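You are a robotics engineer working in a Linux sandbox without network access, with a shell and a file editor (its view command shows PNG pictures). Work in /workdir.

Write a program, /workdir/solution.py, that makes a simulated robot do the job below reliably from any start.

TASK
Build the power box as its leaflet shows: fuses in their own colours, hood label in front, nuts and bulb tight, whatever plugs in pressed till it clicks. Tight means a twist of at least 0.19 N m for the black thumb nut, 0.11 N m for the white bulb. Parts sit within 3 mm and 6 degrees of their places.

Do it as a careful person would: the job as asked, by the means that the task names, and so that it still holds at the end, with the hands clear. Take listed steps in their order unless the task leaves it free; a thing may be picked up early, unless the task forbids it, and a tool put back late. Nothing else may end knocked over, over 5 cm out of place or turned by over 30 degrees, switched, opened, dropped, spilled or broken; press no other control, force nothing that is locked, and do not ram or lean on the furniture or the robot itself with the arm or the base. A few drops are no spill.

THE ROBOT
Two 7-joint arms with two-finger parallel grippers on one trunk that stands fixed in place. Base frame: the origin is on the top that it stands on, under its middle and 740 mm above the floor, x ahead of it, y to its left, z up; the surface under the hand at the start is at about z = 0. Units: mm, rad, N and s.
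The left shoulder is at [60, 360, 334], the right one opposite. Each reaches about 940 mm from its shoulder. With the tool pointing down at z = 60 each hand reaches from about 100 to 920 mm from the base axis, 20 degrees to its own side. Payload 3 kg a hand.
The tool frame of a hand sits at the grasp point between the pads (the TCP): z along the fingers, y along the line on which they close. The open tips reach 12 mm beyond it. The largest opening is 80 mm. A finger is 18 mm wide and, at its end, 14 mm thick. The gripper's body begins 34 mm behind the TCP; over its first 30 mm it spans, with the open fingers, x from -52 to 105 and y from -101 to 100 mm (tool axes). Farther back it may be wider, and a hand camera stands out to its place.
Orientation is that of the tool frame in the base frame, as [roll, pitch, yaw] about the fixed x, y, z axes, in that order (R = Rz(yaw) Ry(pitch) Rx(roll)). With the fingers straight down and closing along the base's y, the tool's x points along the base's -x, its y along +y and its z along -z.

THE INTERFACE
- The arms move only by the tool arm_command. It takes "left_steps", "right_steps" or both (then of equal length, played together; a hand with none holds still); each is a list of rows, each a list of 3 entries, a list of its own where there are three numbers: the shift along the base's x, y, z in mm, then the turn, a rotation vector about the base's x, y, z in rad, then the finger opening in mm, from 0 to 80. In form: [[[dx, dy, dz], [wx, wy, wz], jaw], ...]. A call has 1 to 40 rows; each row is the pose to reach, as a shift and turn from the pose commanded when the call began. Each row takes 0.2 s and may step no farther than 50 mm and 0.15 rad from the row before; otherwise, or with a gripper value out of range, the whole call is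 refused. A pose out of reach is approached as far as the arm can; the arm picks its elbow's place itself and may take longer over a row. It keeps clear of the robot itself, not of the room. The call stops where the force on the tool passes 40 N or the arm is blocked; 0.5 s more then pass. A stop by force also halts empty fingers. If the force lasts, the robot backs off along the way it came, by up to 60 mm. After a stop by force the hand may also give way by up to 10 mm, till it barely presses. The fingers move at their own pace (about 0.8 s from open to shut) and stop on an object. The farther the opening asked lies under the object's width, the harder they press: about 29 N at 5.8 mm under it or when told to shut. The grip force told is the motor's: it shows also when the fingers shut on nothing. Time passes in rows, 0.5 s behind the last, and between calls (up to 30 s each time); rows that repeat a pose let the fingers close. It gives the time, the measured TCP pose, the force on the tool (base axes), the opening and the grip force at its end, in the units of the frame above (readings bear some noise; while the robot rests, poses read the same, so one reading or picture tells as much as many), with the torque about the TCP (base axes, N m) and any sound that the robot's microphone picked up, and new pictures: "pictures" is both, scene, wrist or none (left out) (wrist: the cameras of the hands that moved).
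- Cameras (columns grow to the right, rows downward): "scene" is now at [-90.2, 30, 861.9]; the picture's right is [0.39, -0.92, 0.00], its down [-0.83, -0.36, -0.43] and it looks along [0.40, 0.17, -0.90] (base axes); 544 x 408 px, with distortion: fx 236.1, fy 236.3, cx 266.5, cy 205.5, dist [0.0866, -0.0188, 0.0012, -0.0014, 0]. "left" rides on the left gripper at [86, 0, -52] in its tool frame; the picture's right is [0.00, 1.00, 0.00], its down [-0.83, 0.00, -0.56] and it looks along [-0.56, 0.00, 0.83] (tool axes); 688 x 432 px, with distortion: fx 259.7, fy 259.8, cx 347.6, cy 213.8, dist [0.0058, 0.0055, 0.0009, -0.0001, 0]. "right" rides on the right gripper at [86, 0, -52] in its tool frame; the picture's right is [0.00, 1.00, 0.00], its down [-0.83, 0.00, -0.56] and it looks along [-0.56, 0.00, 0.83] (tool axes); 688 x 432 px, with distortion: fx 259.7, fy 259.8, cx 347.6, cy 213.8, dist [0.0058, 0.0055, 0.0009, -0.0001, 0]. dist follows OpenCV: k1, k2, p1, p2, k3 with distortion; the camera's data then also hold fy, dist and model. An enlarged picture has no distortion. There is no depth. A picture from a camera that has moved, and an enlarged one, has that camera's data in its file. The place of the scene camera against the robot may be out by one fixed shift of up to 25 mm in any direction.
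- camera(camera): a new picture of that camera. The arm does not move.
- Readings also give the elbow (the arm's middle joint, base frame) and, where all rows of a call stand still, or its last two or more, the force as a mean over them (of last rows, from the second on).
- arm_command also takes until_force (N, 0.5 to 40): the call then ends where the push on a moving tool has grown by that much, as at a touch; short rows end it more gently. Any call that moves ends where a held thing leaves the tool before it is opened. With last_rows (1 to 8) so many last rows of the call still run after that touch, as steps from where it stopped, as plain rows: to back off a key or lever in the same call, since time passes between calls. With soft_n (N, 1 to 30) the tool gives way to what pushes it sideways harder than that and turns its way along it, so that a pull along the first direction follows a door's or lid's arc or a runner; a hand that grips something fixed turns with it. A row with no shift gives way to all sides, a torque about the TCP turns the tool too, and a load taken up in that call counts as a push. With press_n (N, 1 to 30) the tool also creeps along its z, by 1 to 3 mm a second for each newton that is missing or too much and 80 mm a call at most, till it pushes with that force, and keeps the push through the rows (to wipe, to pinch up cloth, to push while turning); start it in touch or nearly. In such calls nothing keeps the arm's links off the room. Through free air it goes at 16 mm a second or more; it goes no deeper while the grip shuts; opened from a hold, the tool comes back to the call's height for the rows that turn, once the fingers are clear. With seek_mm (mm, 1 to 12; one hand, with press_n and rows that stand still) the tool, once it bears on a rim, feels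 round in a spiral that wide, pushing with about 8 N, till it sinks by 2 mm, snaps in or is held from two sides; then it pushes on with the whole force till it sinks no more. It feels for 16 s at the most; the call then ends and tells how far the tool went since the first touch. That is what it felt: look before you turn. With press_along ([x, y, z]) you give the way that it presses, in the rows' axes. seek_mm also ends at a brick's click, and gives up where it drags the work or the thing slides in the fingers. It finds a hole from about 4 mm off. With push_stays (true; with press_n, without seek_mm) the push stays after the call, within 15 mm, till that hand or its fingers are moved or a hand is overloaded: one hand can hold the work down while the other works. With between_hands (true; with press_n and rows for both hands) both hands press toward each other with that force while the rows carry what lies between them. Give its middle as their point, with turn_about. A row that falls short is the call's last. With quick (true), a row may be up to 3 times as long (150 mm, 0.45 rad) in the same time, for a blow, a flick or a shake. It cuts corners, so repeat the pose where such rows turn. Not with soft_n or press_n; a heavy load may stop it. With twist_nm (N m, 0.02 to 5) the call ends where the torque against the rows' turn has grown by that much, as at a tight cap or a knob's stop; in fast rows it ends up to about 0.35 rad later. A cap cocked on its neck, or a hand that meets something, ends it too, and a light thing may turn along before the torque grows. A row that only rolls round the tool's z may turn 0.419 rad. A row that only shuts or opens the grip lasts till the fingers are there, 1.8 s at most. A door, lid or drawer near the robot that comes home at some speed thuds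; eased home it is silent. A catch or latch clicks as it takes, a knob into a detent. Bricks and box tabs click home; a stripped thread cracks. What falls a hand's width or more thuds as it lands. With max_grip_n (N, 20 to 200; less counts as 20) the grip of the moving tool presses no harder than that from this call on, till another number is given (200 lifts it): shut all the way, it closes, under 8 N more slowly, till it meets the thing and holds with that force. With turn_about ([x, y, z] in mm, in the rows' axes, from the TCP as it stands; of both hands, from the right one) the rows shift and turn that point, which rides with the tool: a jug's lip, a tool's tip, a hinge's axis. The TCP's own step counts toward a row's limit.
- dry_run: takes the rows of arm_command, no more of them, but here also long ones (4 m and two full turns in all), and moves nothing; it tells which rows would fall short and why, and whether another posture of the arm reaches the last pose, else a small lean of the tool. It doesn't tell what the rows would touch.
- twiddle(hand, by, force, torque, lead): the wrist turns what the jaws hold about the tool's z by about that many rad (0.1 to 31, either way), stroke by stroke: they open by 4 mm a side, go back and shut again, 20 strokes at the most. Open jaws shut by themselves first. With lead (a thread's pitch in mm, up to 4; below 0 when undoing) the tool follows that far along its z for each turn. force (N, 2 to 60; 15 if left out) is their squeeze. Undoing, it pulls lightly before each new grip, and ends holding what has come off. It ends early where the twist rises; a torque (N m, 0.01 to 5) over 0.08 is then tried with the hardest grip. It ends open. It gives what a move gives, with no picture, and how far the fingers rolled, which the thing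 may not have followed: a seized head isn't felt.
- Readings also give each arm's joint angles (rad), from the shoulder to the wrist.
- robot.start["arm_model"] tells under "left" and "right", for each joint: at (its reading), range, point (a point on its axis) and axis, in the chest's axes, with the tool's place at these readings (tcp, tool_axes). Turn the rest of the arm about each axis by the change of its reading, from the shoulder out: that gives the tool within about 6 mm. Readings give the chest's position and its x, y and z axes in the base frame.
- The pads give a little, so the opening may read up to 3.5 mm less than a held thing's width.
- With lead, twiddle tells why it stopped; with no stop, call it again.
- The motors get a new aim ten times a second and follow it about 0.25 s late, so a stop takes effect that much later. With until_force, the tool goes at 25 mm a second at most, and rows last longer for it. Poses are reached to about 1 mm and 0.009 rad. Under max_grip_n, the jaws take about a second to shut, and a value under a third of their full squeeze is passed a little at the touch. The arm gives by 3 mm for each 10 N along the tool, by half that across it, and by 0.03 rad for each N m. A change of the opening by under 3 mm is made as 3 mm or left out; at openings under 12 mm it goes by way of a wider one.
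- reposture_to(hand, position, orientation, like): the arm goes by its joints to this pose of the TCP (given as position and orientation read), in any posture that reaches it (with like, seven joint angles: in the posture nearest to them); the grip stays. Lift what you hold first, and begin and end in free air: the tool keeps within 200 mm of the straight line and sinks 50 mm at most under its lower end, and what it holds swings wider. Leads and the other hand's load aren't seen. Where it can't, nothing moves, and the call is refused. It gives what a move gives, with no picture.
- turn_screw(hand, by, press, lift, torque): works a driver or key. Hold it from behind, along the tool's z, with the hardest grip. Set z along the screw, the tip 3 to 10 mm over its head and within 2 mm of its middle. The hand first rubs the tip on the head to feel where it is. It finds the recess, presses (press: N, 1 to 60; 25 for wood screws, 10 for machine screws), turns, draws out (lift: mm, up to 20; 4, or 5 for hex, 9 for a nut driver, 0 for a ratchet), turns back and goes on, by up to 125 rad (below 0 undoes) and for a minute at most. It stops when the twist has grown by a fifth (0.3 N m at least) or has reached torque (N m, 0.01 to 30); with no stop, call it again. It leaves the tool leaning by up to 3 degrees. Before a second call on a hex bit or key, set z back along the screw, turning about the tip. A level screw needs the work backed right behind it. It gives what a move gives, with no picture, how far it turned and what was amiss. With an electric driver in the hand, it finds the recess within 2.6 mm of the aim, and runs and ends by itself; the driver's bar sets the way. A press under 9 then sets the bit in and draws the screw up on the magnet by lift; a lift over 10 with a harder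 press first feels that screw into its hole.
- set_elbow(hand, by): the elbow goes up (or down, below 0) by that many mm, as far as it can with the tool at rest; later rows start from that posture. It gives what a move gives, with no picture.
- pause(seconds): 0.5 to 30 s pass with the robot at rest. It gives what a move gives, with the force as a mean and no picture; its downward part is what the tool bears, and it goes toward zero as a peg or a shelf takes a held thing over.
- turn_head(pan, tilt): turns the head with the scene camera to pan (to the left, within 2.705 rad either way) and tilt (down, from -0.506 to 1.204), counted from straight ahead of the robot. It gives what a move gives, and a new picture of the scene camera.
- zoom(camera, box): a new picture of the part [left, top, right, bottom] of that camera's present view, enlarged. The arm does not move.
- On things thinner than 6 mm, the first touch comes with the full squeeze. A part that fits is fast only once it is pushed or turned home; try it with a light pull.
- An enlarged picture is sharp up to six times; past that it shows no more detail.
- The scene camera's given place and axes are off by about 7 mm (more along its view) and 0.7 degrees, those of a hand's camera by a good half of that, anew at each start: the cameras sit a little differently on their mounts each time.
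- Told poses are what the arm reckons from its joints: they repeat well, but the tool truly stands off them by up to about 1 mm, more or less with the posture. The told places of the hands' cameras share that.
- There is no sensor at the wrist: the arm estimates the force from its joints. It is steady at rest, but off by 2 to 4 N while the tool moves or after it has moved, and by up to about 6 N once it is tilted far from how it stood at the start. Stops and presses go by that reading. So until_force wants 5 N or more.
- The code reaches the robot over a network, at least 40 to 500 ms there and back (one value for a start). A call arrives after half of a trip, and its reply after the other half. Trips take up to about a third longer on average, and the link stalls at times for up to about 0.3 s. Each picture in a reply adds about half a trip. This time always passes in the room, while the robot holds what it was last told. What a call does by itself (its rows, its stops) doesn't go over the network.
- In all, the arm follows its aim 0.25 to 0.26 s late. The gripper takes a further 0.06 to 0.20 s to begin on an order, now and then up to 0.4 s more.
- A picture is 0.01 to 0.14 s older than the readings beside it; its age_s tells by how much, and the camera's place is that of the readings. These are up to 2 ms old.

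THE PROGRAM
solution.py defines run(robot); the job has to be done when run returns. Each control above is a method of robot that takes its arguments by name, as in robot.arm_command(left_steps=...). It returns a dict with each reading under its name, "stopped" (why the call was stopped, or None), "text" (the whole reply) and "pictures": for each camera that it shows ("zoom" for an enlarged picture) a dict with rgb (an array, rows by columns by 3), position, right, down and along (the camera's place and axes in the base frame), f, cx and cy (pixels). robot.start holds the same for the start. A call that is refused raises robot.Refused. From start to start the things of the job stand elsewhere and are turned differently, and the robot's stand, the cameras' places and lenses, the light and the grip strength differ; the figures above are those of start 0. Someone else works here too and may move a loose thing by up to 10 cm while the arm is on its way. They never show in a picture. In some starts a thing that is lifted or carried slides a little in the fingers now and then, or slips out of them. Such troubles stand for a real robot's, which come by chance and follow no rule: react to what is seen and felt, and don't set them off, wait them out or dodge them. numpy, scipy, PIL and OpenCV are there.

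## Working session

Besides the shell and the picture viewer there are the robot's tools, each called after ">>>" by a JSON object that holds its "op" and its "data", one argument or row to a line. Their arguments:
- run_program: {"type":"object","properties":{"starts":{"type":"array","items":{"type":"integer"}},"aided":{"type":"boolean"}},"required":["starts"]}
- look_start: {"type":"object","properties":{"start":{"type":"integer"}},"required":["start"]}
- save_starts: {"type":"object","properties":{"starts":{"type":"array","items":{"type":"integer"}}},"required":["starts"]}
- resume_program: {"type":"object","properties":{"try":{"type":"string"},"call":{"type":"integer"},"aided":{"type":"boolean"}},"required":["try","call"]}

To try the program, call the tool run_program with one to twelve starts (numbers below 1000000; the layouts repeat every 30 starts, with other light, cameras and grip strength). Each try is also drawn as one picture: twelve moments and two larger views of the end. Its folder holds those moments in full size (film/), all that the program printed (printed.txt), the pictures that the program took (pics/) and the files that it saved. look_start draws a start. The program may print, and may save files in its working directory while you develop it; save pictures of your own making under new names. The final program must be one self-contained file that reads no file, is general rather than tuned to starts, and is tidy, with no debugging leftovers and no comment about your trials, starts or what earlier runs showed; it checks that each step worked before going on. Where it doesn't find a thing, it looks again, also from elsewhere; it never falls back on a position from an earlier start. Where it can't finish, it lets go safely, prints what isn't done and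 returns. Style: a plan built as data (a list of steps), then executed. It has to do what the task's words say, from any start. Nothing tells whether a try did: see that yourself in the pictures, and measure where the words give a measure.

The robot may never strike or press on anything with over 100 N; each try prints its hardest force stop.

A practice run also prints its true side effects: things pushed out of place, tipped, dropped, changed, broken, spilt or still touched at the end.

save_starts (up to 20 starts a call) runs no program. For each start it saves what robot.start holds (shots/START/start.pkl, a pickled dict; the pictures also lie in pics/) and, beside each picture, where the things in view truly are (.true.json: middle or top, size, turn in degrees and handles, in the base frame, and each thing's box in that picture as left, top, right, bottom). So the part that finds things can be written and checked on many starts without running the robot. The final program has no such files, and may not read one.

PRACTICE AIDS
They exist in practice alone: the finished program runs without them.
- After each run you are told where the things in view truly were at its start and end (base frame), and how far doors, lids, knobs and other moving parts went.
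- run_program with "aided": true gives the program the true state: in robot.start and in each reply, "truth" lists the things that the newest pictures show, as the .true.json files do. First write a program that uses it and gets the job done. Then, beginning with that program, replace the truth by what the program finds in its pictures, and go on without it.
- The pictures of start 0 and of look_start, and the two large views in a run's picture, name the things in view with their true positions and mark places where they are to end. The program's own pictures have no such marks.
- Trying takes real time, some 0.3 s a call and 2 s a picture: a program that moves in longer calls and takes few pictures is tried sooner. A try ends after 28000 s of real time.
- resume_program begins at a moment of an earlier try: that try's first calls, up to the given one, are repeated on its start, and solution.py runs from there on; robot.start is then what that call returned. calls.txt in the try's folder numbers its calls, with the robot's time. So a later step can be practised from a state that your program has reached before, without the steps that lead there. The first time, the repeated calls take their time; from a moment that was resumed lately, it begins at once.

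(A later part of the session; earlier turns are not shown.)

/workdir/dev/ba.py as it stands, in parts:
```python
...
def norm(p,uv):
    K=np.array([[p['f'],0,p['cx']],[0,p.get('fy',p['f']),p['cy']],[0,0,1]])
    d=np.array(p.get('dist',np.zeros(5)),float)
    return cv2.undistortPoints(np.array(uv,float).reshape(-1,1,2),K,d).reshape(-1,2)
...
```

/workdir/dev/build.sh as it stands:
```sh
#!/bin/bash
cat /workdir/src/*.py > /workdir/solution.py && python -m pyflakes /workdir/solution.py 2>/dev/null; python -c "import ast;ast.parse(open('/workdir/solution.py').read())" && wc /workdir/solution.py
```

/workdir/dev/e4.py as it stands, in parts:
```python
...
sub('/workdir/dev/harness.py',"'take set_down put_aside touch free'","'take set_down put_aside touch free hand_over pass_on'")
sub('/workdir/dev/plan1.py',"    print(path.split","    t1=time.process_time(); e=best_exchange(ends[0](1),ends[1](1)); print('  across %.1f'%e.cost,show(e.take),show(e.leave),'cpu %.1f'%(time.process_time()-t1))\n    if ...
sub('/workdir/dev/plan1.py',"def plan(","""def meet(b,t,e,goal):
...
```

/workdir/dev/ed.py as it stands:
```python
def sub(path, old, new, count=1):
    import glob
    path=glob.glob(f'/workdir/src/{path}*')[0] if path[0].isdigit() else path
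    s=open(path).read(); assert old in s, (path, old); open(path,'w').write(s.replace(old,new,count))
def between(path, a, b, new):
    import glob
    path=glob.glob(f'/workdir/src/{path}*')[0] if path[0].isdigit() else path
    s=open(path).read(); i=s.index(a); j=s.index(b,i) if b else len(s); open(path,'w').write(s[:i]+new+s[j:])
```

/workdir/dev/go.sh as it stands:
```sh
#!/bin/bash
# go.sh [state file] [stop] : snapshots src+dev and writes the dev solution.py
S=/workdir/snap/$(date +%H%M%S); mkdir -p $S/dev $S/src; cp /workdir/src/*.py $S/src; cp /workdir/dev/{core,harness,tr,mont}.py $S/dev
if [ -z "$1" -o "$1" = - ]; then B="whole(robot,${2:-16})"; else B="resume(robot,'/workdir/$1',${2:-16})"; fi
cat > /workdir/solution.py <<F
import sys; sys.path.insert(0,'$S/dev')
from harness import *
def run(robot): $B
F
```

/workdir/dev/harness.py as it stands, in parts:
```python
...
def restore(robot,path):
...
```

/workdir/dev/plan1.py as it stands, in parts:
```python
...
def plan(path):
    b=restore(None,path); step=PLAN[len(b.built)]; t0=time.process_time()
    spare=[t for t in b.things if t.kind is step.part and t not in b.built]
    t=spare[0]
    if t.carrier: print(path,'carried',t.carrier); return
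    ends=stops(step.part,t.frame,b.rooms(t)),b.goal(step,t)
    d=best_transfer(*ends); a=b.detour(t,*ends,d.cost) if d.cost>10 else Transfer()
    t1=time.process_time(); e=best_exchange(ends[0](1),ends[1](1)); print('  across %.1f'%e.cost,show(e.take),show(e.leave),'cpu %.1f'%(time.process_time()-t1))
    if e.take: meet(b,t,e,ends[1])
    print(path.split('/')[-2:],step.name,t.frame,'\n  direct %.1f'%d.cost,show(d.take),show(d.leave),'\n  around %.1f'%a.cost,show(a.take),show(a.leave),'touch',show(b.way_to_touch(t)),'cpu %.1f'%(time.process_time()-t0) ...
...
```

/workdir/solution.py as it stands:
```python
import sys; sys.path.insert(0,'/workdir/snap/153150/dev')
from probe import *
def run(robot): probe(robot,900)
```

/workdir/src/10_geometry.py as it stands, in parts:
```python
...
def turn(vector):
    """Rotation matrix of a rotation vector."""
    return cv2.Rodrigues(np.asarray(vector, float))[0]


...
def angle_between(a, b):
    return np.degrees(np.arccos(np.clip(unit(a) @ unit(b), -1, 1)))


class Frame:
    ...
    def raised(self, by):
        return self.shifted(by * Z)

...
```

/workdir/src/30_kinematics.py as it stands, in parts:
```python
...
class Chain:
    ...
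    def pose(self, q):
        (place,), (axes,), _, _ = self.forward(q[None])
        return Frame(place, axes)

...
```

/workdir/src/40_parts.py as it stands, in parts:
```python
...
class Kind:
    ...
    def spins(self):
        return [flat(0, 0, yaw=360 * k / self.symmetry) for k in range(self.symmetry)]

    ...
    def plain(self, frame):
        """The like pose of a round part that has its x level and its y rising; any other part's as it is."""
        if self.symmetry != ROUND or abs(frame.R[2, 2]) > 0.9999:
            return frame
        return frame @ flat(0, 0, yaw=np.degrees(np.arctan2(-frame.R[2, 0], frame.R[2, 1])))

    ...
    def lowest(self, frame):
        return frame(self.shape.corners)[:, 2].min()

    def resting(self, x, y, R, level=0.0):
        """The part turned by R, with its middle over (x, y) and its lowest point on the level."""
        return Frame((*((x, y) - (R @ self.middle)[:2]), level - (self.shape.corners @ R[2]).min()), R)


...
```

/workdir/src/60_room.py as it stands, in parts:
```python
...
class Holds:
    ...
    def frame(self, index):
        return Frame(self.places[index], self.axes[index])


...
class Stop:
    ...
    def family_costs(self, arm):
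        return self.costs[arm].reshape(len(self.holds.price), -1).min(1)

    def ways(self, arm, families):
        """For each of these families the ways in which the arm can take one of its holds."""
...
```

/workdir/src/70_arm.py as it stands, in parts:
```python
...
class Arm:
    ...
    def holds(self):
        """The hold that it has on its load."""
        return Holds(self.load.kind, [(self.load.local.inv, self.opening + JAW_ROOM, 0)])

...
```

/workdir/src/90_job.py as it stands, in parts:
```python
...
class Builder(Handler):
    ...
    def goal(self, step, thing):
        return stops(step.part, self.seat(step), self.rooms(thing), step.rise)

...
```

```bash
cd /workdir && sed -n '/^RESTING\|^def usualness\|^class Find\|^@dataclass/,$p' src/50_search.py | sed -n '1,200p' | tail -150
```

```text
        cv2.polylines(mask, [hull], True, 1, 1 + int(2 * margin * self.view.focal[0] / max(self.view.depth(points).mean(), 50)))
        x, y, wide, high = cv2.boundingRect(mask)
        rows, columns = np.nonzero(mask[y:y + high, x:x + wide])
        return rows + y, columns + x

    def reserve(self, corners):
        """Keeps the pixels on a body in the search, whatever lies around it."""
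        self.reserved[tuple(self.cover(corners, 3))] = True

    def explain(self, solids, frame):
        """Takes the pixels that these solids account for out of the search for other things."""
        for solid in (s for s in solids if s.colour):
            rows, columns = self.cover(frame(solid.rings), 8 if solid.colour == "card" else 3)
            own = ~self.reserved[rows, columns]
            if solid.colour in COLOURS:
                own &= self.of(solid.colour)[rows, columns] > -0.9
            rows, columns = rows[own], columns[own]
            self.maps[:, rows, columns] = np.where(self.maps[:, rows, columns] == 0, 0, self.TAKEN)

    def confine(self, outline):
        """Takes all that lies beyond the table out of the search."""
        inside = np.zeros(self.maps.shape[1:], bool)
        inside[tuple(self.cover(np.c_[outline, np.zeros(4)], 0))] = True
        self.maps[:, ~inside] = np.minimum(self.maps[:, ~inside], 0)

    def at(self, colours, points):
        pixels = self.view.project(points) + 0.5
        inside = self.view.inside(pixels)
        pixels = np.where(inside[..., None], pixels, 0).astype(int)
        return self.maps[colours, pixels[..., 1], pixels[..., 0]] * inside

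    def around(self, colour, points, radius):
        """The mean suitability for a colour within about `radius` mm of each point."""
        shrink = max(1, round(radius * self.view.focal[0] / self.view.depth(points).mean() / 2))
        small = cv2.resize(np.maximum(np.float32(self.of(colour)), 0), None, fx=1 / shrink, fy=1 / shrink,
                           interpolation=cv2.INTER_AREA)
        pixels = self.view.project(points)
        columns, rows = np.clip(pixels / shrink, 0, np.array(small.shape[::-1]) - 1).astype(int).T
        return cv2.GaussianBlur(small, (0, 0), 1.2)[rows, columns] * self.view.inside(pixels)

    def agreement(self, kind, places, axes):
        """For many poses of a kind: the area that shows in its colours less that which doesn't, and all that shows."""
        points, normals, colours = kind.paint
        points = placed(points, places, axes)
        rays = self.view.frame.p - points
        facing = np.maximum(0, np.einsum("npi,npi->np", rays, normals @ axes.transpose(0, 2, 1)))
        facing *= self.view.frame.p[2] ** 2 * np.einsum("npi,npi->np", rays, rays) ** -1.5
        values = self.at(colours, points)
        return (facing * values).sum(1), (facing * (values != 0)).sum(1)


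def table_outline(tints):
    """The table's corners, from where its colour shows."""
    grid = np.mgrid[-150:900:10, -1100:1100:10, 0:1][..., 0].transpose(1, 2, 0)
    shows = np.any([t.at(0, grid) > 0 for t in tints], 0)
    labels, count = ndimage.label(ndimage.binary_dilation(ndimage.binary_opening(shows, iterations=2)))
    sizes = np.bincount(labels[labels > 0])
    return cv2.boxPoints(cv2.minAreaRect(grid[sizes[labels] > 0.08 * sizes.max()][:, :2].astype(np.float32)))


def within(outline, points, margin=0):
    """Which points lie inside a rectangle by at least the margin."""
    sides = outline[[1, 3]] - outline[0]
    along = (points[..., :2] - outline[0]) @ unit(sides).T
    return ((along > margin) & (along < np.linalg.norm(sides, axis=1) - margin)).all(-1)


def peaks(kind, tints, spots, heights, count):
    """The points over the spots, at these heights, around which a kind's main colour shows most."""
    grid = np.vstack([np.c_[spots, np.full(len(spots), z)] for z in heights])
    heat = sum(t.around(kind.colour, grid, kind.radius / 3) for t in tints)
    for _ in range(count):
        best = grid[heat.argmax()]
        heat[np.linalg.norm((grid - best) * (1, 1, 0.5), axis=1) < 0.7 * kind.radius] = -np.inf
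        yield best


def colour_pose(kind, tints, hearts, turns, levels):
    """The pose that covers a kind's colours best, sought from each of the places with each of the turns.

    With `levels` it only turns about the vertical, and its lowest point stays between those two heights."""
    def best_of(hearts, axes):
        places = hearts - axes @ kind.heart
        low = (axes[..., 2, :] @ kind.skin.T).min(-1) + places[..., 2]
        lift = (np.clip(low, *(levels or (0, np.inf))) - low)[..., None] * Z
        scores = sum(t.agreement(kind, (places + lift).reshape(-1, 3), axes.reshape(-1, 3, 3))[0] for t in tints)
        best = np.arange(len(low)), scores.reshape(low.shape).argmax(1)
        return (hearts + lift)[best], axes[best], scores.reshape(low.shape)[best]

    hearts, axes = np.broadcast_arrays(np.array(hearts)[:, None, :, None], np.array(turns))
    hearts, axes, scores = best_of(hearts[..., 0], axes)
    rng, free = np.random.default_rng(0), (0, 0, 1) if levels else (1, 1, 1)
    for size, keep in zip(np.geomspace(2, 0.06, 14), (12, 8, 6, 4, 3, 3, 2, 2, 2, 2, 2, 2, 2, 2)):
        top = np.argsort(-scores)[:keep]
        steps = rng.normal(size=(len(top), 50, 6)) * np.linspace(0, size, 50)[:, None]
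        spins = Rotation.from_rotvec(steps[..., 3:].reshape(-1, 3) * free * 0.3).as_matrix().reshape(len(top), 50, 3, 3)
        hearts, axes, scores = best_of(hearts[top, None] + steps[..., :3] * kind.radius / 4, spins @ axes[top, None])
    best = scores.argmax()
    return Frame(hearts[best] - axes[best] @ kind.heart, axes[best])


def quarter_turns(kind, tints, pose):
    """The pose, and those of its quarter turns about the vertical that the colours can't tell from it."""
    heart, kept = pose(kind.heart), []
    poses = [Frame(heart, about(Z, yaw)) @ pose.shifted(-heart) for yaw in (0, 180, 90, 270)]
    areas = sum(t.agreement(kind, *stacked(poses))[0] for t in tints)
    for turned, area in zip(poses, areas):
        if not kept or (area > 0.7 * areas[0] and not any(kind.alike(turned, other, 7) for other in kept)):
            kept.append(kind.plain(turned))
    return kept


def settled(kind, pose, tints, others):
    """An upright pose, slid along the line of sight until it stands on the table or in a holder that is near."""
    held = any(shape.gaps(frame.inv([(*pose.p[:2], 5)]))[0] < 0 for shape, frame in others)
    sight, drop = pose(kind.middle) - np.mean([t.view.frame.p for t in tints], 0), pose.p[2] - kind.perch * held
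    return pose.shifted(-sight * drop / sight[2]) if pose.R[2, 2] > 0.99 and abs(drop) < kind.perch + 2 else pose


def guesses(kind, tints, spots, others):
    """Poses worth a closer look, each with its doubt."""
    shift, everywhere = 2 + kind.radius / 60, []
    for R in (np.eye(3), *kind.lying):
        height, perch = (R @ kind.heart)[2] - kind.lowest(Frame(R=R)), kind.perch * (R[2, 2] == 1)
        turns = [about(Z, yaw) @ R for yaw in np.arange(0, 360, 12)]
        everywhere += turns
        cov = doubt((shift, shift, RESTING), (0.5 + perch / 6, 0.5 + perch / 6, 1 + 60 * shift / kind.radius))
        pose = colour_pose(kind, tints, list(peaks(kind, tints, spots, [height + perch / 2], 5)), turns, (0, perch))
        for turned in quarter_turns(kind, tints, pose):
            yield settled(kind, turned, tints, others), cov
    if kind.lying:
        hearts = list(peaks(kind, tints, spots, np.arange(10, 125, 14), 4))
        yield kind.plain(colour_pose(kind, tints, hearts, everywhere, None)), doubt(shift, 5)


def usualness(kind, frame):
    """A bonus for standing upright, none for lying in a known way, and a penalty for any other pose."""
    if np.abs(kind.lowest(frame) - (0, kind.perch)).min() > 2:
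        return -0.08
    slopes = np.abs(np.arccos(np.clip([R[2, 2] for R in (frame.R, np.eye(3), *kind.lying)], -1, 1)))
    like = np.abs(slopes[1:] - slopes[0]) < 0.09
    return 0.08 if like[0] else 0.0 if like.any() else -0.08


@dataclass
class Find:
    """A pose, how much its edges and all of it look like the thing (1 at best), and the edges and area that it explains."""
    frame: Frame
    support: float
    likeness: float
```

```bash
cd /workdir && sed -n '/^class Find/,$p' src/50_search.py
```

```text
class Find:
    """A pose, how much its edges and all of it look like the thing (1 at best), and the edges and area that it explains."""
    frame: Frame
    support: float
    likeness: float
    evidence: np.ndarray
    bonus: float


def appraise(kind, tints, others, pose, cov, bonus=0.0):
    """Fits a pose to each view by itself, as the cameras don't quite agree."""
    fits = [fit_edges([(kind.shape, t.view)], pose, cov, others) for t in tints]
    area, shown = sum(np.ravel(t.agreement(kind, *stacked([fit.frame]))) for t, fit in zip(tints, fits))
    found, length = np.array([fit.support * fit.shown for fit in fits]) + 1e-6, sum(fit.shown for fit in fits)
    frame = pose.nudged(np.average([pose.step_to(fit.frame) for fit in fits], 0, found))
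    support = found.sum() / max(length, 25)
    likeness = 0.5 * support + 0.5 * area / max(shown, 0.12 * len(kind.paint[0]))
    return Find(frame, support, likeness, np.array([found.sum() - 0.3 * length, area]), bonus + usualness(kind, frame))


def likeliest(finds):
    most = 1 + np.abs([find.evidence for find in finds]).max(0)
    return max(finds, key=lambda find: 0.5 * find.likeness + 0.35 * (find.evidence / most).sum() + find.bonus)


def search(kind, tints, spots, others, expected=(), rounds=3):
    """The likeliest find of a kind near the spots; `expected` may hold more guesses."""
    finds = [appraise(kind, tints, others, *guess) for guess in (*expected, *guesses(kind, tints, spots, others))]
    best = likeliest(finds)
    if kind.twin is not None:
        best = likeliest([*finds, appraise(kind, tints, others, kind.twin_of(best.frame), doubt(1 + kind.radius / 60, 1))])
    spots = spots[np.linalg.norm(spots - best.frame(kind.heart)[:2], axis=1) > 40]
    if best.likeness > 0.55 or rounds == 1 or len(spots) == 0:
        return best
    return max(best, search(kind, tints, spots, others, (), rounds - 1), key=lambda find: find.likeness + find.bonus)
```

```bash
cd /workdir && cat > dev/e5.py <<'EOF'
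from ed import *
sub('50','''def guesses(''','''def lain(kind, pose):
    """A pose that is nearly one of lying on the table, made exactly so; any other is only kept from sinking in."""
    for R, spin in itertools.product(kind.lying, kind.spins[:1 if kind.symmetry == ROUND else None]):
        up = kind.plain(pose).R @ (R @ spin.R)[2]
        if angle_between(up, Z) < 9 and kind.lowest(pose) < 3:
            return kind.resting(*pose(kind.middle)[:2], turn(np.cross(up, Z)) @ pose.R)
    return pose.raised(max(0, -1.5 - kind.lowest(pose)))


def guesses(''')
sub('50','''    spots = spots[np.linalg.norm(spots - best.frame(kind.heart)''','''    best.frame = lain(kind, best.frame)
    spots = spots[np.linalg.norm(spots - best.frame(kind.heart)''')
sub('/workdir/dev/plan1.py',"    ends=stops","    t.put(lain(t.kind,t.frame))\n    ends=stops")
EOF
cd dev && python e5.py && python plan1.py 040_start122/state_0266 040_start141/state_0232; cat > t2.py <<'EOF'
from plan1 import *
b=restore(None,'/workdir/runs/'+sys.argv[1]+'.pkl'); step=PLAN[len(b.built)]
t=[t for t in b.things if t.kind is step.part and t not in b.built][0]
H=step.part.holds[1]; g=b.goal(step,t)(1)
for arm in b.arms:
    c=g.family_costs(arm)+H.price
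    fam=[f for f in np.argsort(c) if H.jaw[2*f]<20][:14]
    print(arm.side,[(round(np.degrees(np.arccos(-H.axes[2*f][2,2]))),round(float(c[f]),1),[round(float(w.cost),1) for w in ws]) for f,ws in zip(fam,g.ways(arm,fam))])
EOF
python t2.py 040_start141/state_0232
```

```text
red fuse [2, 1097] 0.3; charger board [3, 846] 0.3; thumb nut [1, 289] 0.1; cell [1, 194] 0.1; plug [1, 282] 0.2; bulb [1, 158] 0.5; relay [3, 291] 0.2; contact plate [2, 80] 0.0; hood [4, 114] 0.2; 
  across inf None None cpu 0.0
['040_start122', 'state_0266.pkl'] red fuse into the red holder [504.4 214.6   4.5] [-18.3   0.   90. ] 
  direct inf None None 
  around inf None None touch left 0.3 z[ 0. -0. -1.] jaw0 cpu 6.9
  across 20.5 left 3.1 z[-0.05 -0.25 -0.97] jaw35 right 1.5 z[ 0.  0. -1.] jaw15 cpu 2.7
    meet 8.5 [ 0.  12.6 13.6] [ 0.  0. 27.] ['left 0.1 z[-0.42 -0.54 -0.73] jaw35', 'right 0.1 z[-0.15  0.95 -0.26] jaw15'] [ 490. -130.  190.] cpu 0.7
    meet 12.0 [ 0.  12.6 13.6] [-1.   0.  30.9] ['left 0.2 z[-0.15 -0.95 -0.26] jaw35', 'right 0.1 z[-0.42  0.54 -0.73] jaw15'] [490. 130. 190.] cpu 1.5
    meet 11.8 [ 0.  12.6 13.6] [ 0. -0. 31.] ['left 0.3 z[-0.15 -0.95 -0.26] jaw35', 'right 0.1 z[-0.42  0.54 -0.73] jaw15'] [400. 130. 190.] cpu 2.1
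['040_start141', 'state_0232.pkl'] red fuse into the red holder [ 337.1 -182.4    4.5] [-11.8  -0.   90. ] 
  direct inf None None 
  around 50.7 left 0.4 z[ 0.08  0.37 -0.92] jaw35 left 0.1 z[-0.    0.38 -0.92] jaw35 touch right 0.3 z[-0. -0. -1.] jaw0 cpu 18.4
left [(0, 1.4, []), (7, 4.4, []), (8, 4.7, [3.1]), (0, 4.7, []), (8, 4.9, [2.9]), (7, 4.9, []), (0, 5.0, []), (15, 5.8, []), (15, 5.8, [5.6]), (15, 6.2, []), (15, 6.2, []), (22, 10.9, []), (23, 10.9, []), (22, 11.2, [])]
right [(0, 1.4, [1.5, 1.5]), (7, 4.4, [3.3, 0.8]), (8, 4.7, [1.2]), (0, 4.7, [0.8, 0.8]), (8, 4.9, [1.0]), (7, 4.9, [1.3, 0.9]), (0, 5.0, [1.5, 1.5]), (15, 5.8, [2.5]), (15, 5.8, [6.2]), (15, 6.2, [2.4]), (15, 6.2, [6.3]), (22, 10.9, [7.7]), (23, 10.9, []), (22, 11.2, [7.7])]
```

```bash
cd /workdir && bash dev/build.sh && bash dev/go.sh - && cat solution.py
```

```text
  2430  14366 121505 /workdir/solution.py
import sys; sys.path.insert(0,'/workdir/snap/160924/dev')
from harness import *
def run(robot): whole(robot,16)
```

>>> {"op": "run_program", "data": {
  "starts": [121,122,123,124,138,139,140,141,143,144]
}}

```text
start 121: the program ran to its end; ended at 1338 s after 929 calls; force stops 0; side effects: none; picture: runs/042_start121/film.png
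truly, at the start (base frame, mm): power box chassis middle [216.0, -108.0, 51.0], turned -119.0 degrees; large blue cell middle [537.0, -439.0, 34.0], turned 174.0 degrees; large blue cell middle [302.0, -327.0, 34.0], turned -110.0 degrees; large blue cell middle [587.0, -523.0, 34.0], turned 139.0 degrees; large blue cell middle [421.0, -642.0, 34.0], turned 78.0 degrees; large blue cell middle [240.0, -607.0, 34.0], turned -12.0 degrees; contact plate middle [434.0, -21.0, 9.0], turned -95.0 degrees; red fuse middle [435.0, -311.0, 25.0], turned -91.0 degrees; blue fuse middle [434.0, -371.0, 25.0], turned -91.0 degrees; yellow relay middle [302.0, -486.0, 20.0], turned -111.0 degrees; charger board middle [432.0, -480.0, 34.0], turned -91.0 degrees; black thumb nut middle [466.0, -160.0, 8.0], turned -93.0 degrees; black thumb nut middle [408.0, -210.0, 8.0], turned -172.0 degrees; orange hood middle [307.0, 267.0, 68.0], turned -129.0 degrees; red isolator plug middle [449.0, -596.0, 12.0], turned -7.0 degrees; white bulb middle [346.0, -564.0, 33.0], turned 72.0 degrees
truly, at the end (base frame, mm): power box chassis middle [216.0, -108.0, 51.0], turned -119.0 degrees; large blue cell middle [277.0, -52.0, 48.0], turned -176.0 degrees; contact plate middle [235.0, -74.0, 91.0], turned -119.0 degrees; black thumb nut middle [200.0, -136.0, 95.0], turned -173.0 degrees; orange hood middle [216.0, -108.0, 82.0], turned -119.0 degrees; red isolator plug middle [171.0, -189.0, 142.0], turned -56.0 degrees; white bulb middle [260.0, -28.0, 155.0], turned 77.0 degrees; power box leaflet middle [650.0, -114.0, 133.0], turned -86.0 degrees
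relay into its socket: the relay is turned otherwise than was thought
charger board into its slot: there is too little room at the charger board
charger board into its slot: there is too little room at the charger board
built 16 calls 928 cpu 171 MB 379

start 122: the program ran to its end; ended at 1223 s after 848 calls; force stops 0; side effects: none; picture: runs/042_start122/film.png
truly, at the start (base frame, mm): power box chassis middle [302.0, 302.0, 51.0], turned 88.0 degrees; large blue cell middle [149.0, 168.0, 34.0], turned 0.0 degrees; large blue cell middle [640.0, -3.0, 34.0], turned -102.0 degrees; large blue cell middle [89.0, 86.0, 34.0], turned 32.0 degrees; large blue cell middle [365.0, 100.0, 34.0], turned 74.0 degrees; large blue cell middle [222.0, -145.0, 34.0], turned 168.0 degrees; large blue cell middle [237.0, 78.0, 34.0], turned 76.0 degrees; contact plate middle [460.0, 348.0, 9.0], turned 105.0 degrees; red fuse middle [500.0, 198.0, 5.0], turned -18.0 degrees; blue fuse middle [445.0, 20.0, 25.0], turned -90.0 degrees; yellow relay middle [375.0, -4.0, 20.0], turned -19.0 degrees; charger board middle [445.0, -89.0, 34.0], turned -90.0 degrees; black thumb nut middle [420.0, 219.0, 8.0], turned -72.0 degrees; black thumb nut middle [495.0, 160.0, 8.0], turned -87.0 degrees; orange hood middle [208.0, 616.0, 68.0], turned 158.0 degrees; red isolator plug middle [443.0, -220.0, 21.0], turned 138.0 degrees
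truly, at the end (base frame, mm): power box chassis middle [302.0, 302.0, 51.0], turned 88.0 degrees; large blue cell middle [276.0, 302.0, 48.0], turned -128.0 degrees; large blue cell middle [325.0, 220.0, 48.0], turned 99.0 degrees; contact plate middle [301.0, 262.0, 91.0], turned 88.0 degrees; red fuse middle [347.0, 379.0, 35.0], turned -92.0 degrees; blue fuse middle [263.0, 382.0, 35.0], turned -92.0 degrees; yellow relay middle [305.0, 380.0, 38.0], turned 88.0 degrees; black thumb nut middle [299.0, 190.0, 95.0], turned -130.0 degrees; black thumb nut middle [304.0, 334.0, 95.0], turned -93.0 degrees; orange hood middle [302.0, 302.0, 82.0], turned 88.0 degrees; red isolator plug middle [305.0, 394.0, 142.0], turned -80.0 degrees; white bulb middle [300.0, 210.0, 155.0], turned -168.0 degrees; wooden fuse holder middle [445.0, -32.0, 10.0], turned -90.0 degrees; power box leaflet middle [655.0, 258.0, 133.0], turned -90.0 degrees
relay into its socket: the relay is turned otherwise than was thought
contact plate over the studs: the chassis isn't where it was
built 16 calls 846 cpu 117 MB 496

start 123: the program ran to its end; ended at 1392 s after 1001 calls; force stops 3, the hardest at 40 N; side effects: none; picture: runs/042_start123/film.png
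truly, at the start (base frame, mm): power box chassis middle [257.0, 284.0, 51.0], turned -91.0 degrees; large blue cell middle [267.0, -86.0, 34.0], turned 149.0 degrees; large blue cell middle [107.0, 225.0, 34.0], turned -55.0 degrees; large blue cell middle [182.0, -90.0, 34.0], turned 34.0 degrees; large blue cell middle [89.0, 138.0, 34.0], turned 67.0 degrees; large blue cell middle [244.0, 20.0, 34.0], turned -126.0 degrees; large blue cell middle [484.0, -161.0, 34.0], turned -37.0 degrees; contact plate middle [409.0, 333.0, 9.0], turned -87.0 degrees; red fuse middle [395.0, 80.0, 25.0], turned -90.0 degrees; blue fuse middle [396.0, -39.0, 25.0], turned 125.0 degrees; yellow relay middle [520.0, -33.0, 20.0], turned -126.0 degrees; charger board middle [395.0, -89.0, 34.0], turned -90.0 degrees; black thumb nut middle [402.0, 207.0, 8.0], turned -99.0 degrees; black thumb nut middle [300.0, 52.0, 8.0], turned -94.0 degrees; orange hood middle [243.0, 630.0, 68.0], turned 153.0 degrees; red isolator plug middle [395.0, -140.0, 27.0], turned -90.0 degrees
truly, at the end (base frame, mm): power box chassis middle [250.0, 265.0, 51.0], turned -88.0 degrees; large blue cell middle [224.0, 263.0, 48.0], turned 76.0 degrees; large blue cell middle [222.0, 303.0, 48.0], turned -81.0 degrees; large blue cell middle [220.0, 343.0, 48.0], turned -9.0 degrees; contact plate middle [248.0, 304.0, 91.0], turned 92.0 degrees; red fuse middle [211.0, 184.0, 36.0], turned -88.0 degrees; blue fuse middle [295.0, 189.0, 35.0], turned 92.0 degrees; yellow relay middle [253.0, 187.0, 38.0], turned -88.0 degrees; charger board middle [255.0, 146.0, 43.0], turned -87.0 degrees; black thumb nut middle [565.0, -25.0, 8.0], turned -172.0 degrees; black thumb nut middle [245.0, 377.0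, 101.0], turned -81.0 degrees; orange hood middle [243.0, 630.0, 68.0], turned 153.0 degrees; red isolator plug middle [395.0, -140.0, 27.0], turned -90.0 degrees; white bulb middle [213.0, -186.0, 39.0], turned -123.0 degrees; wooden fuse holder middle [395.0, -30.0, 10.0], turned -90.0 degrees; power box leaflet middle [581.0, 315.0, 133.0], turned -90.0 degrees
thumb nut 1 onto its stud: the thumb nut doesn't sit as it should
thumb nut 1 onto its stud: the arm didn't get where it was sent
thumb nut 1 onto its stud: the thumb nut slipped out of the fingers
thumb nut 1 onto its stud: the thumb nut doesn't sit as it should
thumb nut 1 onto its stud: the thumb nut slipped out of the fingers
thumb nut 1 onto its stud: the thumb nut slipped out of the fingers
thumb nut 1 onto its stud: the arm didn't get where it was sent
thumb nut 1 onto its stud: the thumb nut slipped out of the fingers
thumb nut 1 onto its stud: the thumb nut can't be brought down this way
thumb nut 1 onto its stud: the thumb nut can't be brought down this way
thumb nut 1 onto its stud: the thumb nut can't be brought down this way
thumb nut 1 onto its stud: the thumb nut can't be brought down this way
thumb nut 1 onto its stud: the thumb nut can't be brought down this way
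thumb nut 1 onto its stud: the thumb nut can't be brought down this way
thumb nut 1 onto its stud: the thumb nut can't be brought down this way
thumb nut 1 onto its stud: the thumb nut can't be brought down this way
thumb nut 1 onto its stud: the thumb nut can't be brought down this way
thumb nut 1 onto its stud: the thumb nut can't be brought down this way
thumb nut 1 onto its stud: the thumb nut can't be brought down this way
thumb nut 1 onto its stud: the thumb nut can't be brought down this way
thumb nut 1 onto its stud: the thumb nut can't be brought down this way
thumb nut 1 onto its stud: the thumb nut can't be brought down this way
thumb nut 1 onto its stud: the thumb nut can't be brought down this way
built 11 calls 998 cpu 213 MB 587

start 124: the program ran to its end; ended at 1124 s after 790 calls; force stops 0; side effects: none; picture: runs/042_start124/film.png
truly, at the start (base frame, mm): power box chassis middle [305.0, 250.0, 51.0], turned -90.0 degrees; large blue cell middle [170.0, 254.0, 34.0], turned 58.0 degrees; large blue cell middle [158.0, -39.0, 34.0], turned -2.0 degrees; large blue cell middle [503.0, -257.0, 34.0], turned 132.0 degrees; large blue cell middle [177.0, 183.0, 34.0], turned 99.0 degrees; large blue cell middle [138.0, 17.0, 34.0], turned -114.0 degrees; large blue cell middle [206.0, -94.0, 34.0], turned -32.0 degrees; contact plate middle [455.0, 419.0, 9.0], turned 104.0 degrees; red fuse middle [457.0, 95.0, 25.0], turned -91.0 degrees; blue fuse middle [456.0, -35.0, 26.0], turned -18.0 degrees; yellow relay middle [543.0, 22.0, 14.0], turned 47.0 degrees; charger board middle [455.0, -73.0, 34.0], turned -91.0 degrees; black thumb nut middle [458.0, 274.0, 8.0], turned -99.0 degrees; black thumb nut middle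 [422.0, 171.0, 8.0], turned -110.0 degrees; orange hood middle [280.0, 590.0, 68.0], turned -100.0 degrees; red isolator plug middle [381.0, -106.0, 21.0], turned 11.0 degrees
truly, at the end (base frame, mm): power box chassis middle [305.0, 250.0, 51.0], turned -90.0 degrees; contact plate middle [305.0, 290.0, 91.0], turned 90.0 degrees; yellow relay middle [305.0, 173.0, 38.0], turned 90.0 degrees; orange hood middle [305.0, 250.0, 82.0], turned -90.0 degrees; red isolator plug middle [305.0, 158.0, 142.0], turned 34.0 degrees; white bulb middle [305.0, 342.0, 155.0], turned -61.0 degrees; power box leaflet middle [629.0, 295.0, 133.0], turned -90.0 degrees
cell 4 into its well: the cell slipped out of the fingers
relay into its socket: the rack isn't where it was
contact plate over the studs: the contact plate slipped out of the fingers
built 16 calls 790 cpu 109 MB 380

start 138: the program ran to its end; ended at 539 s after 324 calls; force stops 0; side effects: none; picture: runs/042_start138/film.png
truly, at the start (base frame, mm): power box chassis middle [260.0, 230.0, 51.0], turned 86.0 degrees; large blue cell middle [336.0, -187.0, 34.0], turned 132.0 degrees; large blue cell middle [446.0, 101.0, 34.0], turned -146.0 degrees; large blue cell middle [175.0, -107.0, 34.0], turned 88.0 degrees; large blue cell middle [320.0, -2.0, 34.0], turned 76.0 degrees; large blue cell middle [96.0, 222.0, 34.0], turned -25.0 degrees; large blue cell middle [143.0, 18.0, 34.0], turned -86.0 degrees; contact plate middle [415.0, 330.0, 9.0], turned -95.0 degrees; red fuse middle [424.0, 6.0, 25.0], turned -90.0 degrees; blue fuse middle [425.0, -54.0, 25.0], turned -90.0 degrees; yellow relay middle [30.0, -227.0, 20.0], turned 134.0 degrees; charger board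 middle [426.0, -163.0, 34.0], turned -90.0 degrees; black thumb nut middle [406.0, 208.0, 8.0], turned -91.0 degrees; black thumb nut middle [384.0, 157.0, 8.0], turned -85.0 degrees; orange hood middle [241.0, 598.0, 68.0], turned -130.0 degrees; red isolator plug middle [446.0, -323.0, 21.0], turned 146.0 degrees
truly, at the end (base frame, mm): power box chassis middle [260.0, 230.0, 51.0], turned 86.0 degrees; large blue cell middle [231.0, 191.0, 48.0], turned 126.0 degrees; large blue cell middle [283.0, 188.0, 48.0], turned 101.0 degrees; large blue cell middle [286.0, 227.0, 48.0], turned 117.0 degrees; large blue cell middle [280.0, 148.0, 48.0], turned 77.0 degrees; large blue cell middle [234.0, 231.0, 48.0], turned -9.0 degrees; large blue cell middle [229.0, 152.0, 48.0], turned -98.0 degrees; contact plate middle [415.0, 330.0, 9.0], turned -95.0 degrees; red fuse middle [308.0, 305.0, 35.0], turned -94.0 degrees; blue fuse middle [224.0, 311.0, 35.0], turned 86.0 degrees; yellow relay middle [30.0, -227.0, 20.0], turned 134.0 degrees; charger board middle [426.0, -163.0, 34.0], turned -90.0 degrees; black thumb nut middle [406.0, 208.0, 8.0], turned -91.0 degrees; black thumb nut middle [384.0, 157.0, 8.0], turned -85.0 degrees; orange hood middle [241.0, 598.0, 68.0], turned -130.0 degrees; red isolator plug middle [446.0, -323.0, 21.0], turned 146.0 degrees
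cell 6 into its well: the way in isn't as planned
relay into its socket: the arm didn't get where it was sent
relay into its socket: the arm didn't get where it was sent
relay into its socket: there is no clear way
relay into its socket: there is no clear way
relay into its socket: there is no clear way
relay into its socket: there is no clear way
relay into its socket: there is no clear way
relay into its socket: there is no clear way
relay into its socket: there is no clear way
relay into its socket: there is no clear way
relay into its socket: there is no clear way
relay into its socket: there is no clear way
relay into its socket: there is no clear way
relay into its socket: there is no clear way
relay into its socket: there is no clear way
relay into its socket: there is no clear way
relay into its socket: there is no clear way
relay into its socket: there is no clear way
relay into its socket: there is no clear way
relay into its socket: there is no clear way
relay into its socket: there is no clear way
relay into its socket: there is no clear way
relay into its socket: there is no clear way
relay into its socket: there is no clear way
relay into its socket: there is no clear way
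relay into its socket: there is no clear way
relay into its socket: there is no clear way
relay into its socket: there is no clear way
relay into its socket: there is no clear way
relay into its socket: there is no clear way
relay into its socket: there is no clear way
relay into its socket: there is no clear way
relay into its socket: there is no clear way
relay into its socket: there is no clear way
relay into its socket: there is no clear way
relay into its socket: there is no clear way
relay into its socket: there is no clear way
relay into its socket: there is no clear way
relay into its socket: there is no clear way
relay into its socket: there is no clear way
built 8 calls 322 cpu 347 MB 337

start 139: the program ran to its end; ended at 1315 s after 1390 calls; force stops 0; side effects: none; picture: runs/042_start139/film.png
truly, at the start (base frame, mm): power box chassis middle [301.0, 239.0, 51.0], turned -85.0 degrees; large blue cell middle [170.0, 176.0, 34.0], turned -81.0 degrees; large blue cell middle [320.0, -58.0, 34.0], turned 60.0 degrees; large blue cell middle [108.0, 25.0, 34.0], turned 171.0 degrees; large blue cell middle [406.0, -274.0, 34.0], turned -169.0 degrees; large blue cell middle [609.0, -104.0, 34.0], turned -69.0 degrees; large blue cell middle [263.0, -284.0, 34.0], turned 92.0 degrees; contact plate middle [463.0, 360.0, 9.0], turned -91.0 degrees; red fuse middle [464.0, 74.0, 25.0], turned -90.0 degrees; blue fuse middle [465.0, -46.0, 25.0], turned 77.0 degrees; yellow relay middle [389.0, -194.0, 20.0], turned 71.0 degrees; charger board middle [463.0, -95.0, 34.0], turned -90.0 degrees; black thumb nut middle [456.0, 212.0, 8.0], turned -38.0 degrees; black thumb nut middle [427.0, 142.0, 8.0], turned -71.0 degrees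; orange hood middle [276.0, 610.0, 68.0], turned 164.0 degrees; red isolator plug middle [462.0, -146.0, 27.0], turned -90.0 degrees
truly, at the end (base frame, mm): power box chassis middle [301.0, 239.0, 51.0], turned -85.0 degrees; large blue cell middle [268.0, 316.0, 48.0], turned -124.0 degrees; large blue cell middle [272.0, 276.0, 48.0], turned 129.0 degrees; large blue cell middle [320.0, 321.0, 48.0], turned -87.0 degrees; large blue cell middle [276.0, 236.0, 48.0], turned -163.0 degrees; large blue cell middle [324.0, 282.0, 48.0], turned 122.0 degrees; large blue cell middle [327.0, 242.0, 48.0], turned 93.0 degrees; contact plate middle [418.0, 290.0, 11.0], turned -101.0 degrees; red fuse middle [266.0, 158.0, 35.0], turned -85.0 degrees; blue fuse middle [350.0, 165.0, 35.0], turned 95.0 degrees; yellow relay middle [308.0, 161.0, 38.0], turned 95.0 degrees; charger board middle [312.0, 120.0, 43.0], turned -85.0 degrees; black thumb nut middle [455.0, 210.0, 8.0], turned -39.0 degrees; black thumb nut middle [427.0, 142.0, 8.0], turned -71.0 degrees; orange hood middle [276.0, 610.0, 68.0], turned 164.0 degrees; red isolator plug middle [462.0, -146.0, 27.0], turned -90.0 degrees
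n't where it was
contact plate over the studs: the contact plate is nowhere to be seen
contact plate over the studs: the contact plate isn't where it was
contact plate over the studs: the contact plate isn't where it was
contact plate over the studs: the contact plate is nowhere to be seen
contact plate over the studs: the contact plate isn't where it was
contact plate over the studs: the contact plate isn't where it was
contact plate over the studs: the contact plate is nowhere to be seen
contact plate over the studs: the contact plate isn't where it was
contact plate over the studs: the contact plate isn't where it was
contact plate over the studs: the contact plate is nowhere to be seen
contact plate over the studs: the contact plate isn't where it was
contact plate over the studs: the contact plate isn't where it was
contact plate over the studs: the contact plate is nowhere to be seen
contact plate over the studs: the contact plate isn't where it was
contact plate over the studs: the contact plate isn't where it was
contact plate over the studs: the contact plate is nowhere to be seen
contact plate over the studs: the contact plate isn't where it was
contact plate over the studs: the contact plate isn't where it was
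contact plate over the studs: the contact plate is nowhere to be seen
contact plate over the studs: the contact plate isn't where it was
contact plate over the studs: the contact plate isn't where it was
contact plate over the studs: the contact plate is nowhere to be seen
contact plate over the studs: the contact plate isn't where it was
contact plate over the studs: the contact plate isn't where it was
contact plate over the studs: the contact plate is nowhere to be seen
contact plate over the studs: the contact plate isn't where it was
contact plate over the studs: the contact plate isn't where it was
contact plate over the studs: the contact plate is nowhere to be seen
contact plate over the studs: the contact plate isn't where it was
contact plate over the studs: the contact plate isn't where it was
contact plate over the studs: the contact plate is nowhere to be seen
contact plate over the studs: the contact plate isn't where it was
contact plate over the studs: the contact plate isn't where it was
contact plate over the studs: the contact plate is nowhere to be seen
contact plate over the studs: the contact plate isn't where it was
contact plate over the studs: the contact plate isn't where it was
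built 10 calls 1390 cpu 232 MB 474

start 140: the program ran to its end; ended at 360 s after 237 calls; force stops 0; side effects: bb cell is still touched; picture: runs/042_start140/film.png
truly, at the start (base frame, mm): power box chassis middle [258.0, 131.0, 51.0], turned -77.0 degrees; large blue cell middle [162.0, -142.0, 34.0], turned 136.0 degrees; large blue cell middle [344.0, -189.0, 34.0], turned -87.0 degrees; large blue cell middle [97.0, 47.0, 34.0], turned 79.0 degrees; large blue cell middle [328.0, -64.0, 34.0], turned -88.0 degrees; large blue cell middle [544.0, -186.0, 34.0], turned 22.0 degrees; large blue cell middle [272.0, -175.0, 34.0], turned -74.0 degrees; contact plate middle [427.0, 239.0, 9.0], turned -94.0 degrees; red fuse middle [445.0, -20.0, 25.0], turned -90.0 degrees; blue fuse middle [445.0, -80.0, 25.0], turned -90.0 degrees; yellow relay middle [516.0, 29.0, 20.0], turned 106.0 degrees; charger board middle [445.0, -189.0, 34.0], turned -90.0 degrees; black thumb nut middle [399.0, 74.0, 8.0], turned -107.0 degrees; black thumb nut middle [443.0, 70.0, 8.0], turned 0.0 degrees; orange hood middle [314.0, 535.0, 68.0], turned 52.0 degrees; red isolator plug middle [462.0, -306.0, 21.0], turned -105.0 degrees
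truly, at the end (base frame, mm): power box chassis middle [258.0, 131.0, 51.0], turned -77.0 degrees; large blue cell middle [232.0, 124.0, 48.0], turned 173.0 degrees; large blue cell middle [265.0, 215.0, 48.0], turned 172.0 degrees; large blue cell middle [274.0, 175.0, 48.0], turned 103.0 degrees; large blue cell middle [214.0, 202.0, 48.0], turned -43.0 degrees; large blue cell middle [223.0, 163.0, 48.0], turned 129.0 degrees; large blue cell middle [283.0, 135.0, 70.0], turned -90.0 degrees; contact plate middle [427.0, 239.0, 9.0], turned -94.0 degrees; red fuse middle [445.0, -20.0, 25.0], turned -90.0 degrees; blue fuse middle [445.0, -80.0, 25.0], turned -90.0 degrees; yellow relay middle [516.0, 29.0, 20.0], turned 106.0 degrees; charger board middle [445.0, -189.0, 34.0], turned -90.0 degrees; black thumb nut middle [399.0, 74.0, 8.0], turned -107.0 degrees; black thumb nut middle [443.0, 70.0, 8.0], turned 0.0 degrees; orange hood middle [314.0, 535.0, 68.0], turned 52.0 degrees; red isolator plug middle [462.0, -306.0, 21.0], turned -105.0 degrees
cell 6 into its well: there is no clear way
cell 6 into its well: there is no clear way
cell 6 into its well: there is no clear way
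cell 6 into its well: there is no clear way
cell 6 into its well: there is no clear way
cell 6 into its well: there is no clear way
cell 6 into its well: there is no clear way
cell 6 into its well: there is no clear way
cell 6 into its well: there is no clear way
cell 6 into its well: there is no clear way
cell 6 into its well: there is no clear way
cell 6 into its well: there is no clear way
cell 6 into its well: there is no clear way
cell 6 into its well: there is no clear way
cell 6 into its well: there is no clear way
cell 6 into its well: there is no clear way
cell 6 into its well: there is no clear way
cell 6 into its well: there is no clear way
cell 6 into its well: there is no clear way
cell 6 into its well: there is no clear way
cell 6 into its well: there is no clear way
cell 6 into its well: there is no clear way
cell 6 into its well: there is no clear way
cell 6 into its well: there is no clear way
cell 6 into its well: there is no clear way
cell 6 into its well: there is no clear way
cell 6 into its well: there is no clear way
cell 6 into its well: there is no clear way
cell 6 into its well: there is no clear way
cell 6 into its well: there is no clear way
cell 6 into its well: there is no clear way
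cell 6 into its well: there is no clear way
cell 6 into its well: there is no clear way
cell 6 into its well: there is no clear way
cell 6 into its well: there is no clear way
cell 6 into its well: there is no clear way
cell 6 into its well: there is no clear way
cell 6 into its well: there is no clear way
cell 6 into its well: there is no clear way
letting go: there is no clear way
letting go: there is no clear way
letting go: there is no clear way
built 5 calls 237 cpu 169 MB 426

start 141: the program ran to its end; ended at 1305 s after 943 calls; force stops 1, the hardest at 44 N; side effects: none; picture: runs/042_start141/film.png
truly, at the start (base frame, mm): power box chassis middle [218.0, 111.0, 51.0], turned 176.0 degrees; large blue cell middle [237.0, -209.0, 34.0], turned -71.0 degrees; large blue cell middle [558.0, -294.0, 34.0], turned -50.0 degrees; large blue cell middle [539.0, -357.0, 34.0], turned -30.0 degrees; large blue cell middle [308.0, -87.0, 34.0], turned -39.0 degrees; large blue cell middle [240.0, -50.0, 34.0], turned -10.0 degrees; large blue cell middle [310.0, -248.0, 34.0], turned 2.0 degrees; contact plate middle [460.0, 205.0, 9.0], turned -73.0 degrees; red fuse middle [333.0, -200.0, 5.0], turned -12.0 degrees; blue fuse middle [434.0, -197.0, 25.0], turned -92.0 degrees; yellow relay middle [188.0, -98.0, 20.0], turned -83.0 degrees; charger board middle [430.0, -305.0, 34.0], turned -92.0 degrees; black thumb nut middle [481.0, -10.0, 8.0], turned -99.0 degrees; black thumb nut middle [428.0, 60.0, 8.0], turned -102.0 degrees; orange hood middle [364.0, 477.0, 68.0], turned -60.0 degrees; red isolator plug middle [407.0, -457.0, 21.0], turned 58.0 degrees
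truly, at the end (base frame, mm): power box chassis middle [218.0, 111.0, 51.0], turned 176.0 degrees; large blue cell middle [219.0, 137.0, 48.0], turned 29.0 degrees; large blue cell middle [216.0, 85.0, 48.0], turned -62.0 degrees; contact plate middle [259.0, 108.0, 91.0], turned -4.0 degrees; blue fuse middle [137.0, 74.0, 35.0], turned -4.0 degrees; charger board middle [99.0, 119.0, 43.0], turned -4.0 degrees; black thumb nut middle [186.0, 113.0, 95.0], turned -85.0 degrees; black thumb nut middle [330.0, 104.0, 95.0], turned -137.0 degrees; orange hood middle [218.0, 111.0, 82.0], turned 176.0 degrees; red isolator plug middle [126.0, 117.0, 142.0], turned -23.0 degrees; white bulb middle [310.0, 105.0, 155.0], turned 101.0 degrees; power box leaflet middle [640.0, 39.0, 133.0], turned -91.0 degrees
plug into MAIN: the plug lies otherwise than was thought
plug into MAIN: the plug slipped out of the fingers
plug into MAIN: the plug lies otherwise than was thought
bulb into LAMP: the bulb lies otherwise than was thought
bulb into LAMP: the bulb lies otherwise than was thought
bulb into LAMP: the bulb lies otherwise than was thought
bulb into LAMP: the bulb lies otherwise than was thought
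bulb into LAMP: there is too little room at the bulb
built 16 calls 943 cpu 146 MB 394

start 143: the program ran to its end; ended at 836 s after 786 calls; force stops 5, the hardest at 46 N; side effects: bb holder tipped; picture: runs/042_start143/film.png
truly, at the start (base frame, mm): power box chassis middle [290.0, 148.0, 51.0], turned -94.0 degrees; large blue cell middle [269.0, -367.0, 34.0], turned 175.0 degrees; large blue cell middle [377.0, -47.0, 34.0], turned -63.0 degrees; large blue cell middle [352.0, -339.0, 34.0], turned -116.0 degrees; large blue cell middle [151.0, -246.0, 34.0], turned 133.0 degrees; large blue cell middle [175.0, -67.0, 34.0], turned 56.0 degrees; large blue cell middle [492.0, -336.0, 34.0], turned 168.0 degrees; contact plate middle [478.0, 266.0, 9.0], turned -97.0 degrees; red fuse middle [447.0, 53.0, 15.0], turned 42.0 degrees; blue fuse middle [460.0, -162.0, 26.0], turned 177.0 degrees; yellow relay middle [156.0, -177.0, 20.0], turned -18.0 degrees; charger board middle [477.0, -199.0, 34.0], turned -93.0 degrees; black thumb nut middle [414.0, 135.0, 8.0], turned -114.0 degrees; black thumb nut middle [412.0, 74.0, 8.0], turned 72.0 degrees; orange hood middle [291.0, 569.0, 68.0], turned -62.0 degrees; red isolator plug middle [475.0, -250.0, 27.0], turned -93.0 degrees
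truly, at the end (base frame, mm): power box chassis middle [183.0, 201.0, 51.0], turned -106.0 degrees; large blue cell middle [159.0, 207.0, 48.0], turned 76.0 degrees; large blue cell middle [181.0, 284.0, 48.0], turned -74.0 degrees; large blue cell middle [170.0, 246.0, 48.0], turned 129.0 degrees; large blue cell middle [208.0, 193.0, 48.0], turned 131.0 degrees; large blue cell middle [231.0, 270.0, 48.0], turned -5.0 degrees; large blue cell middle [219.0, 232.0, 48.0], turned -141.0 degrees; contact plate middle [477.0, 266.0, 9.0], turned -98.0 degrees; red fuse middle [121.0, 137.0, 35.0], turned -106.0 degrees; blue fuse middle [199.0, -23.0, 22.0], turned -168.0 degrees; yellow relay middle [156.0, -177.0, 20.0], turned -18.0 degrees; charger board middle [160.0, -71.0, 5.0], turned -149.0 degrees; black thumb nut middle [414.0, 135.0, 8.0], turned -114.0 degrees; black thumb nut middle [410.0, 77.0, 8.0], turned 73.0 degrees; orange hood middle [291.0, 569.0, 68.0], turned -62.0 degrees; red isolator plug middle [304.0, 278.0, 12.0], turned 64.0 degrees
it was
blue fuse into the blue holder: the chassis isn't where it was
blue fuse into the blue holder: the chassis isn't where it was
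blue fuse into the blue holder: the chassis isn't where it was
blue fuse into the blue holder: the chassis isn't where it was
blue fuse into the blue holder: the chassis isn't where it was
blue fuse into the blue holder: the chassis isn't where it was
blue fuse into the blue holder: the chassis isn't where it was
blue fuse into the blue holder: the chassis isn't where it was
blue fuse into the blue holder: the chassis isn't where it was
blue fuse into the blue holder: the chassis isn't where it was
blue fuse into the blue holder: the chassis isn't where it was
blue fuse into the blue holder: something is in the way of the blue fuse
blue fuse into the blue holder: the arm didn't get where it was sent
blue fuse into the blue holder: the arm didn't get where it was sent
blue fuse into the blue holder: the arm didn't get where it was sent
blue fuse into the blue holder: the arm didn't get where it was sent
blue fuse into the blue holder: something is in the way of the blue fuse
blue fuse into the blue holder: something is in the way of the blue fuse
blue fuse into the blue holder: something is in the way of the blue fuse
blue fuse into the blue holder: something is in the way of the blue fuse
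blue fuse into the blue holder: something is in the way of the blue fuse
blue fuse into the blue holder: something is in the way of the blue fuse
blue fuse into the blue holder: something is in the way of the blue fuse
blue fuse into the blue holder: the arm didn't get where it was sent
blue fuse into the blue holder: the arm didn't get where it was sent
blue fuse into the blue holder: something is in the way of the blue fuse
blue fuse into the blue holder: the blue fuse slipped out of the fingers
blue fuse into the blue holder: the blue fuse is out of reach
blue fuse into the blue holder: the blue fuse is out of reach
blue fuse into the blue holder: the blue fuse is out of reach
blue fuse into the blue holder: the blue fuse isn't where it was
blue fuse into the blue holder: the blue fuse is out of reach
blue fuse into the blue holder: the blue fuse is out of reach
blue fuse into the blue holder: the blue fuse is out of reach
blue fuse into the blue holder: the blue fuse is out of reach
blue fuse into the blue holder: the blue fuse is out of reach
blue fuse into the blue holder: the blue fuse is out of reach
built 7 calls 786 cpu 214 MB 409

start 144: the program ran to its end; ended at 1283 s after 862 calls; force stops 0; side effects: none; picture: runs/042_start144/film.png
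truly, at the start (base frame, mm): power box chassis middle [279.0, 163.0, 51.0], turned -103.0 degrees; large blue cell middle [298.0, -180.0, 34.0], turned 51.0 degrees; large blue cell middle [193.0, -132.0, 34.0], turned 156.0 degrees; large blue cell middle [101.0, -15.0, 34.0], turned -95.0 degrees; large blue cell middle [269.0, -49.0, 34.0], turned -162.0 degrees; large blue cell middle [334.0, -396.0, 34.0], turned 45.0 degrees; large blue cell middle [323.0, -52.0, 34.0], turned 85.0 degrees; contact plate middle [460.0, 264.0, 9.0], turned -88.0 degrees; red fuse middle [469.0, -7.0, 25.0], turned -95.0 degrees; blue fuse middle [465.0, -67.0, 25.0], turned -95.0 degrees; yellow relay middle [496.0, 80.0, 20.0], turned 2.0 degrees; charger board middle [456.0, -175.0, 34.0], turned -95.0 degrees; black thumb nut middle [489.0, 128.0, 8.0], turned -72.0 degrees; black thumb nut middle [427.0, 81.0, 8.0], turned -91.0 degrees; orange hood middle [425.0, 560.0, 68.0], turned -126.0 degrees; red isolator plug middle [440.0, -296.0, 13.0], turned 175.0 degrees
truly, at the end (base frame, mm): power box chassis middle [279.0, 163.0, 51.0], turned -103.0 degrees; contact plate middle [287.0, 202.0, 91.0], turned -103.0 degrees; red fuse middle [221.0, 96.0, 35.0], turned -103.0 degrees; yellow relay middle [262.0, 88.0, 38.0], turned -103.0 degrees; black thumb nut middle [272.0, 132.0, 95.0], turned -62.0 degrees; orange hood middle [279.0, 163.0, 82.0], turned -103.0 degrees; red isolator plug middle [259.0, 74.0, 142.0], turned 114.0 degrees; white bulb middle [300.0, 253.0, 155.0], turned -123.0 degrees; power box leaflet middle [644.0, 135.0, 133.0], turned -85.0 degrees
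cell 3 into its well: the cell isn't where it was
cell 3 into its well: there is too little room at the cell
cell 5 into its well: the arm didn't get where it was sent
relay into its socket: the relay slipped out of the fingers
relay into its socket: the relay is turned otherwise than was thought
built 16 calls 860 cpu 98 MB 411
```

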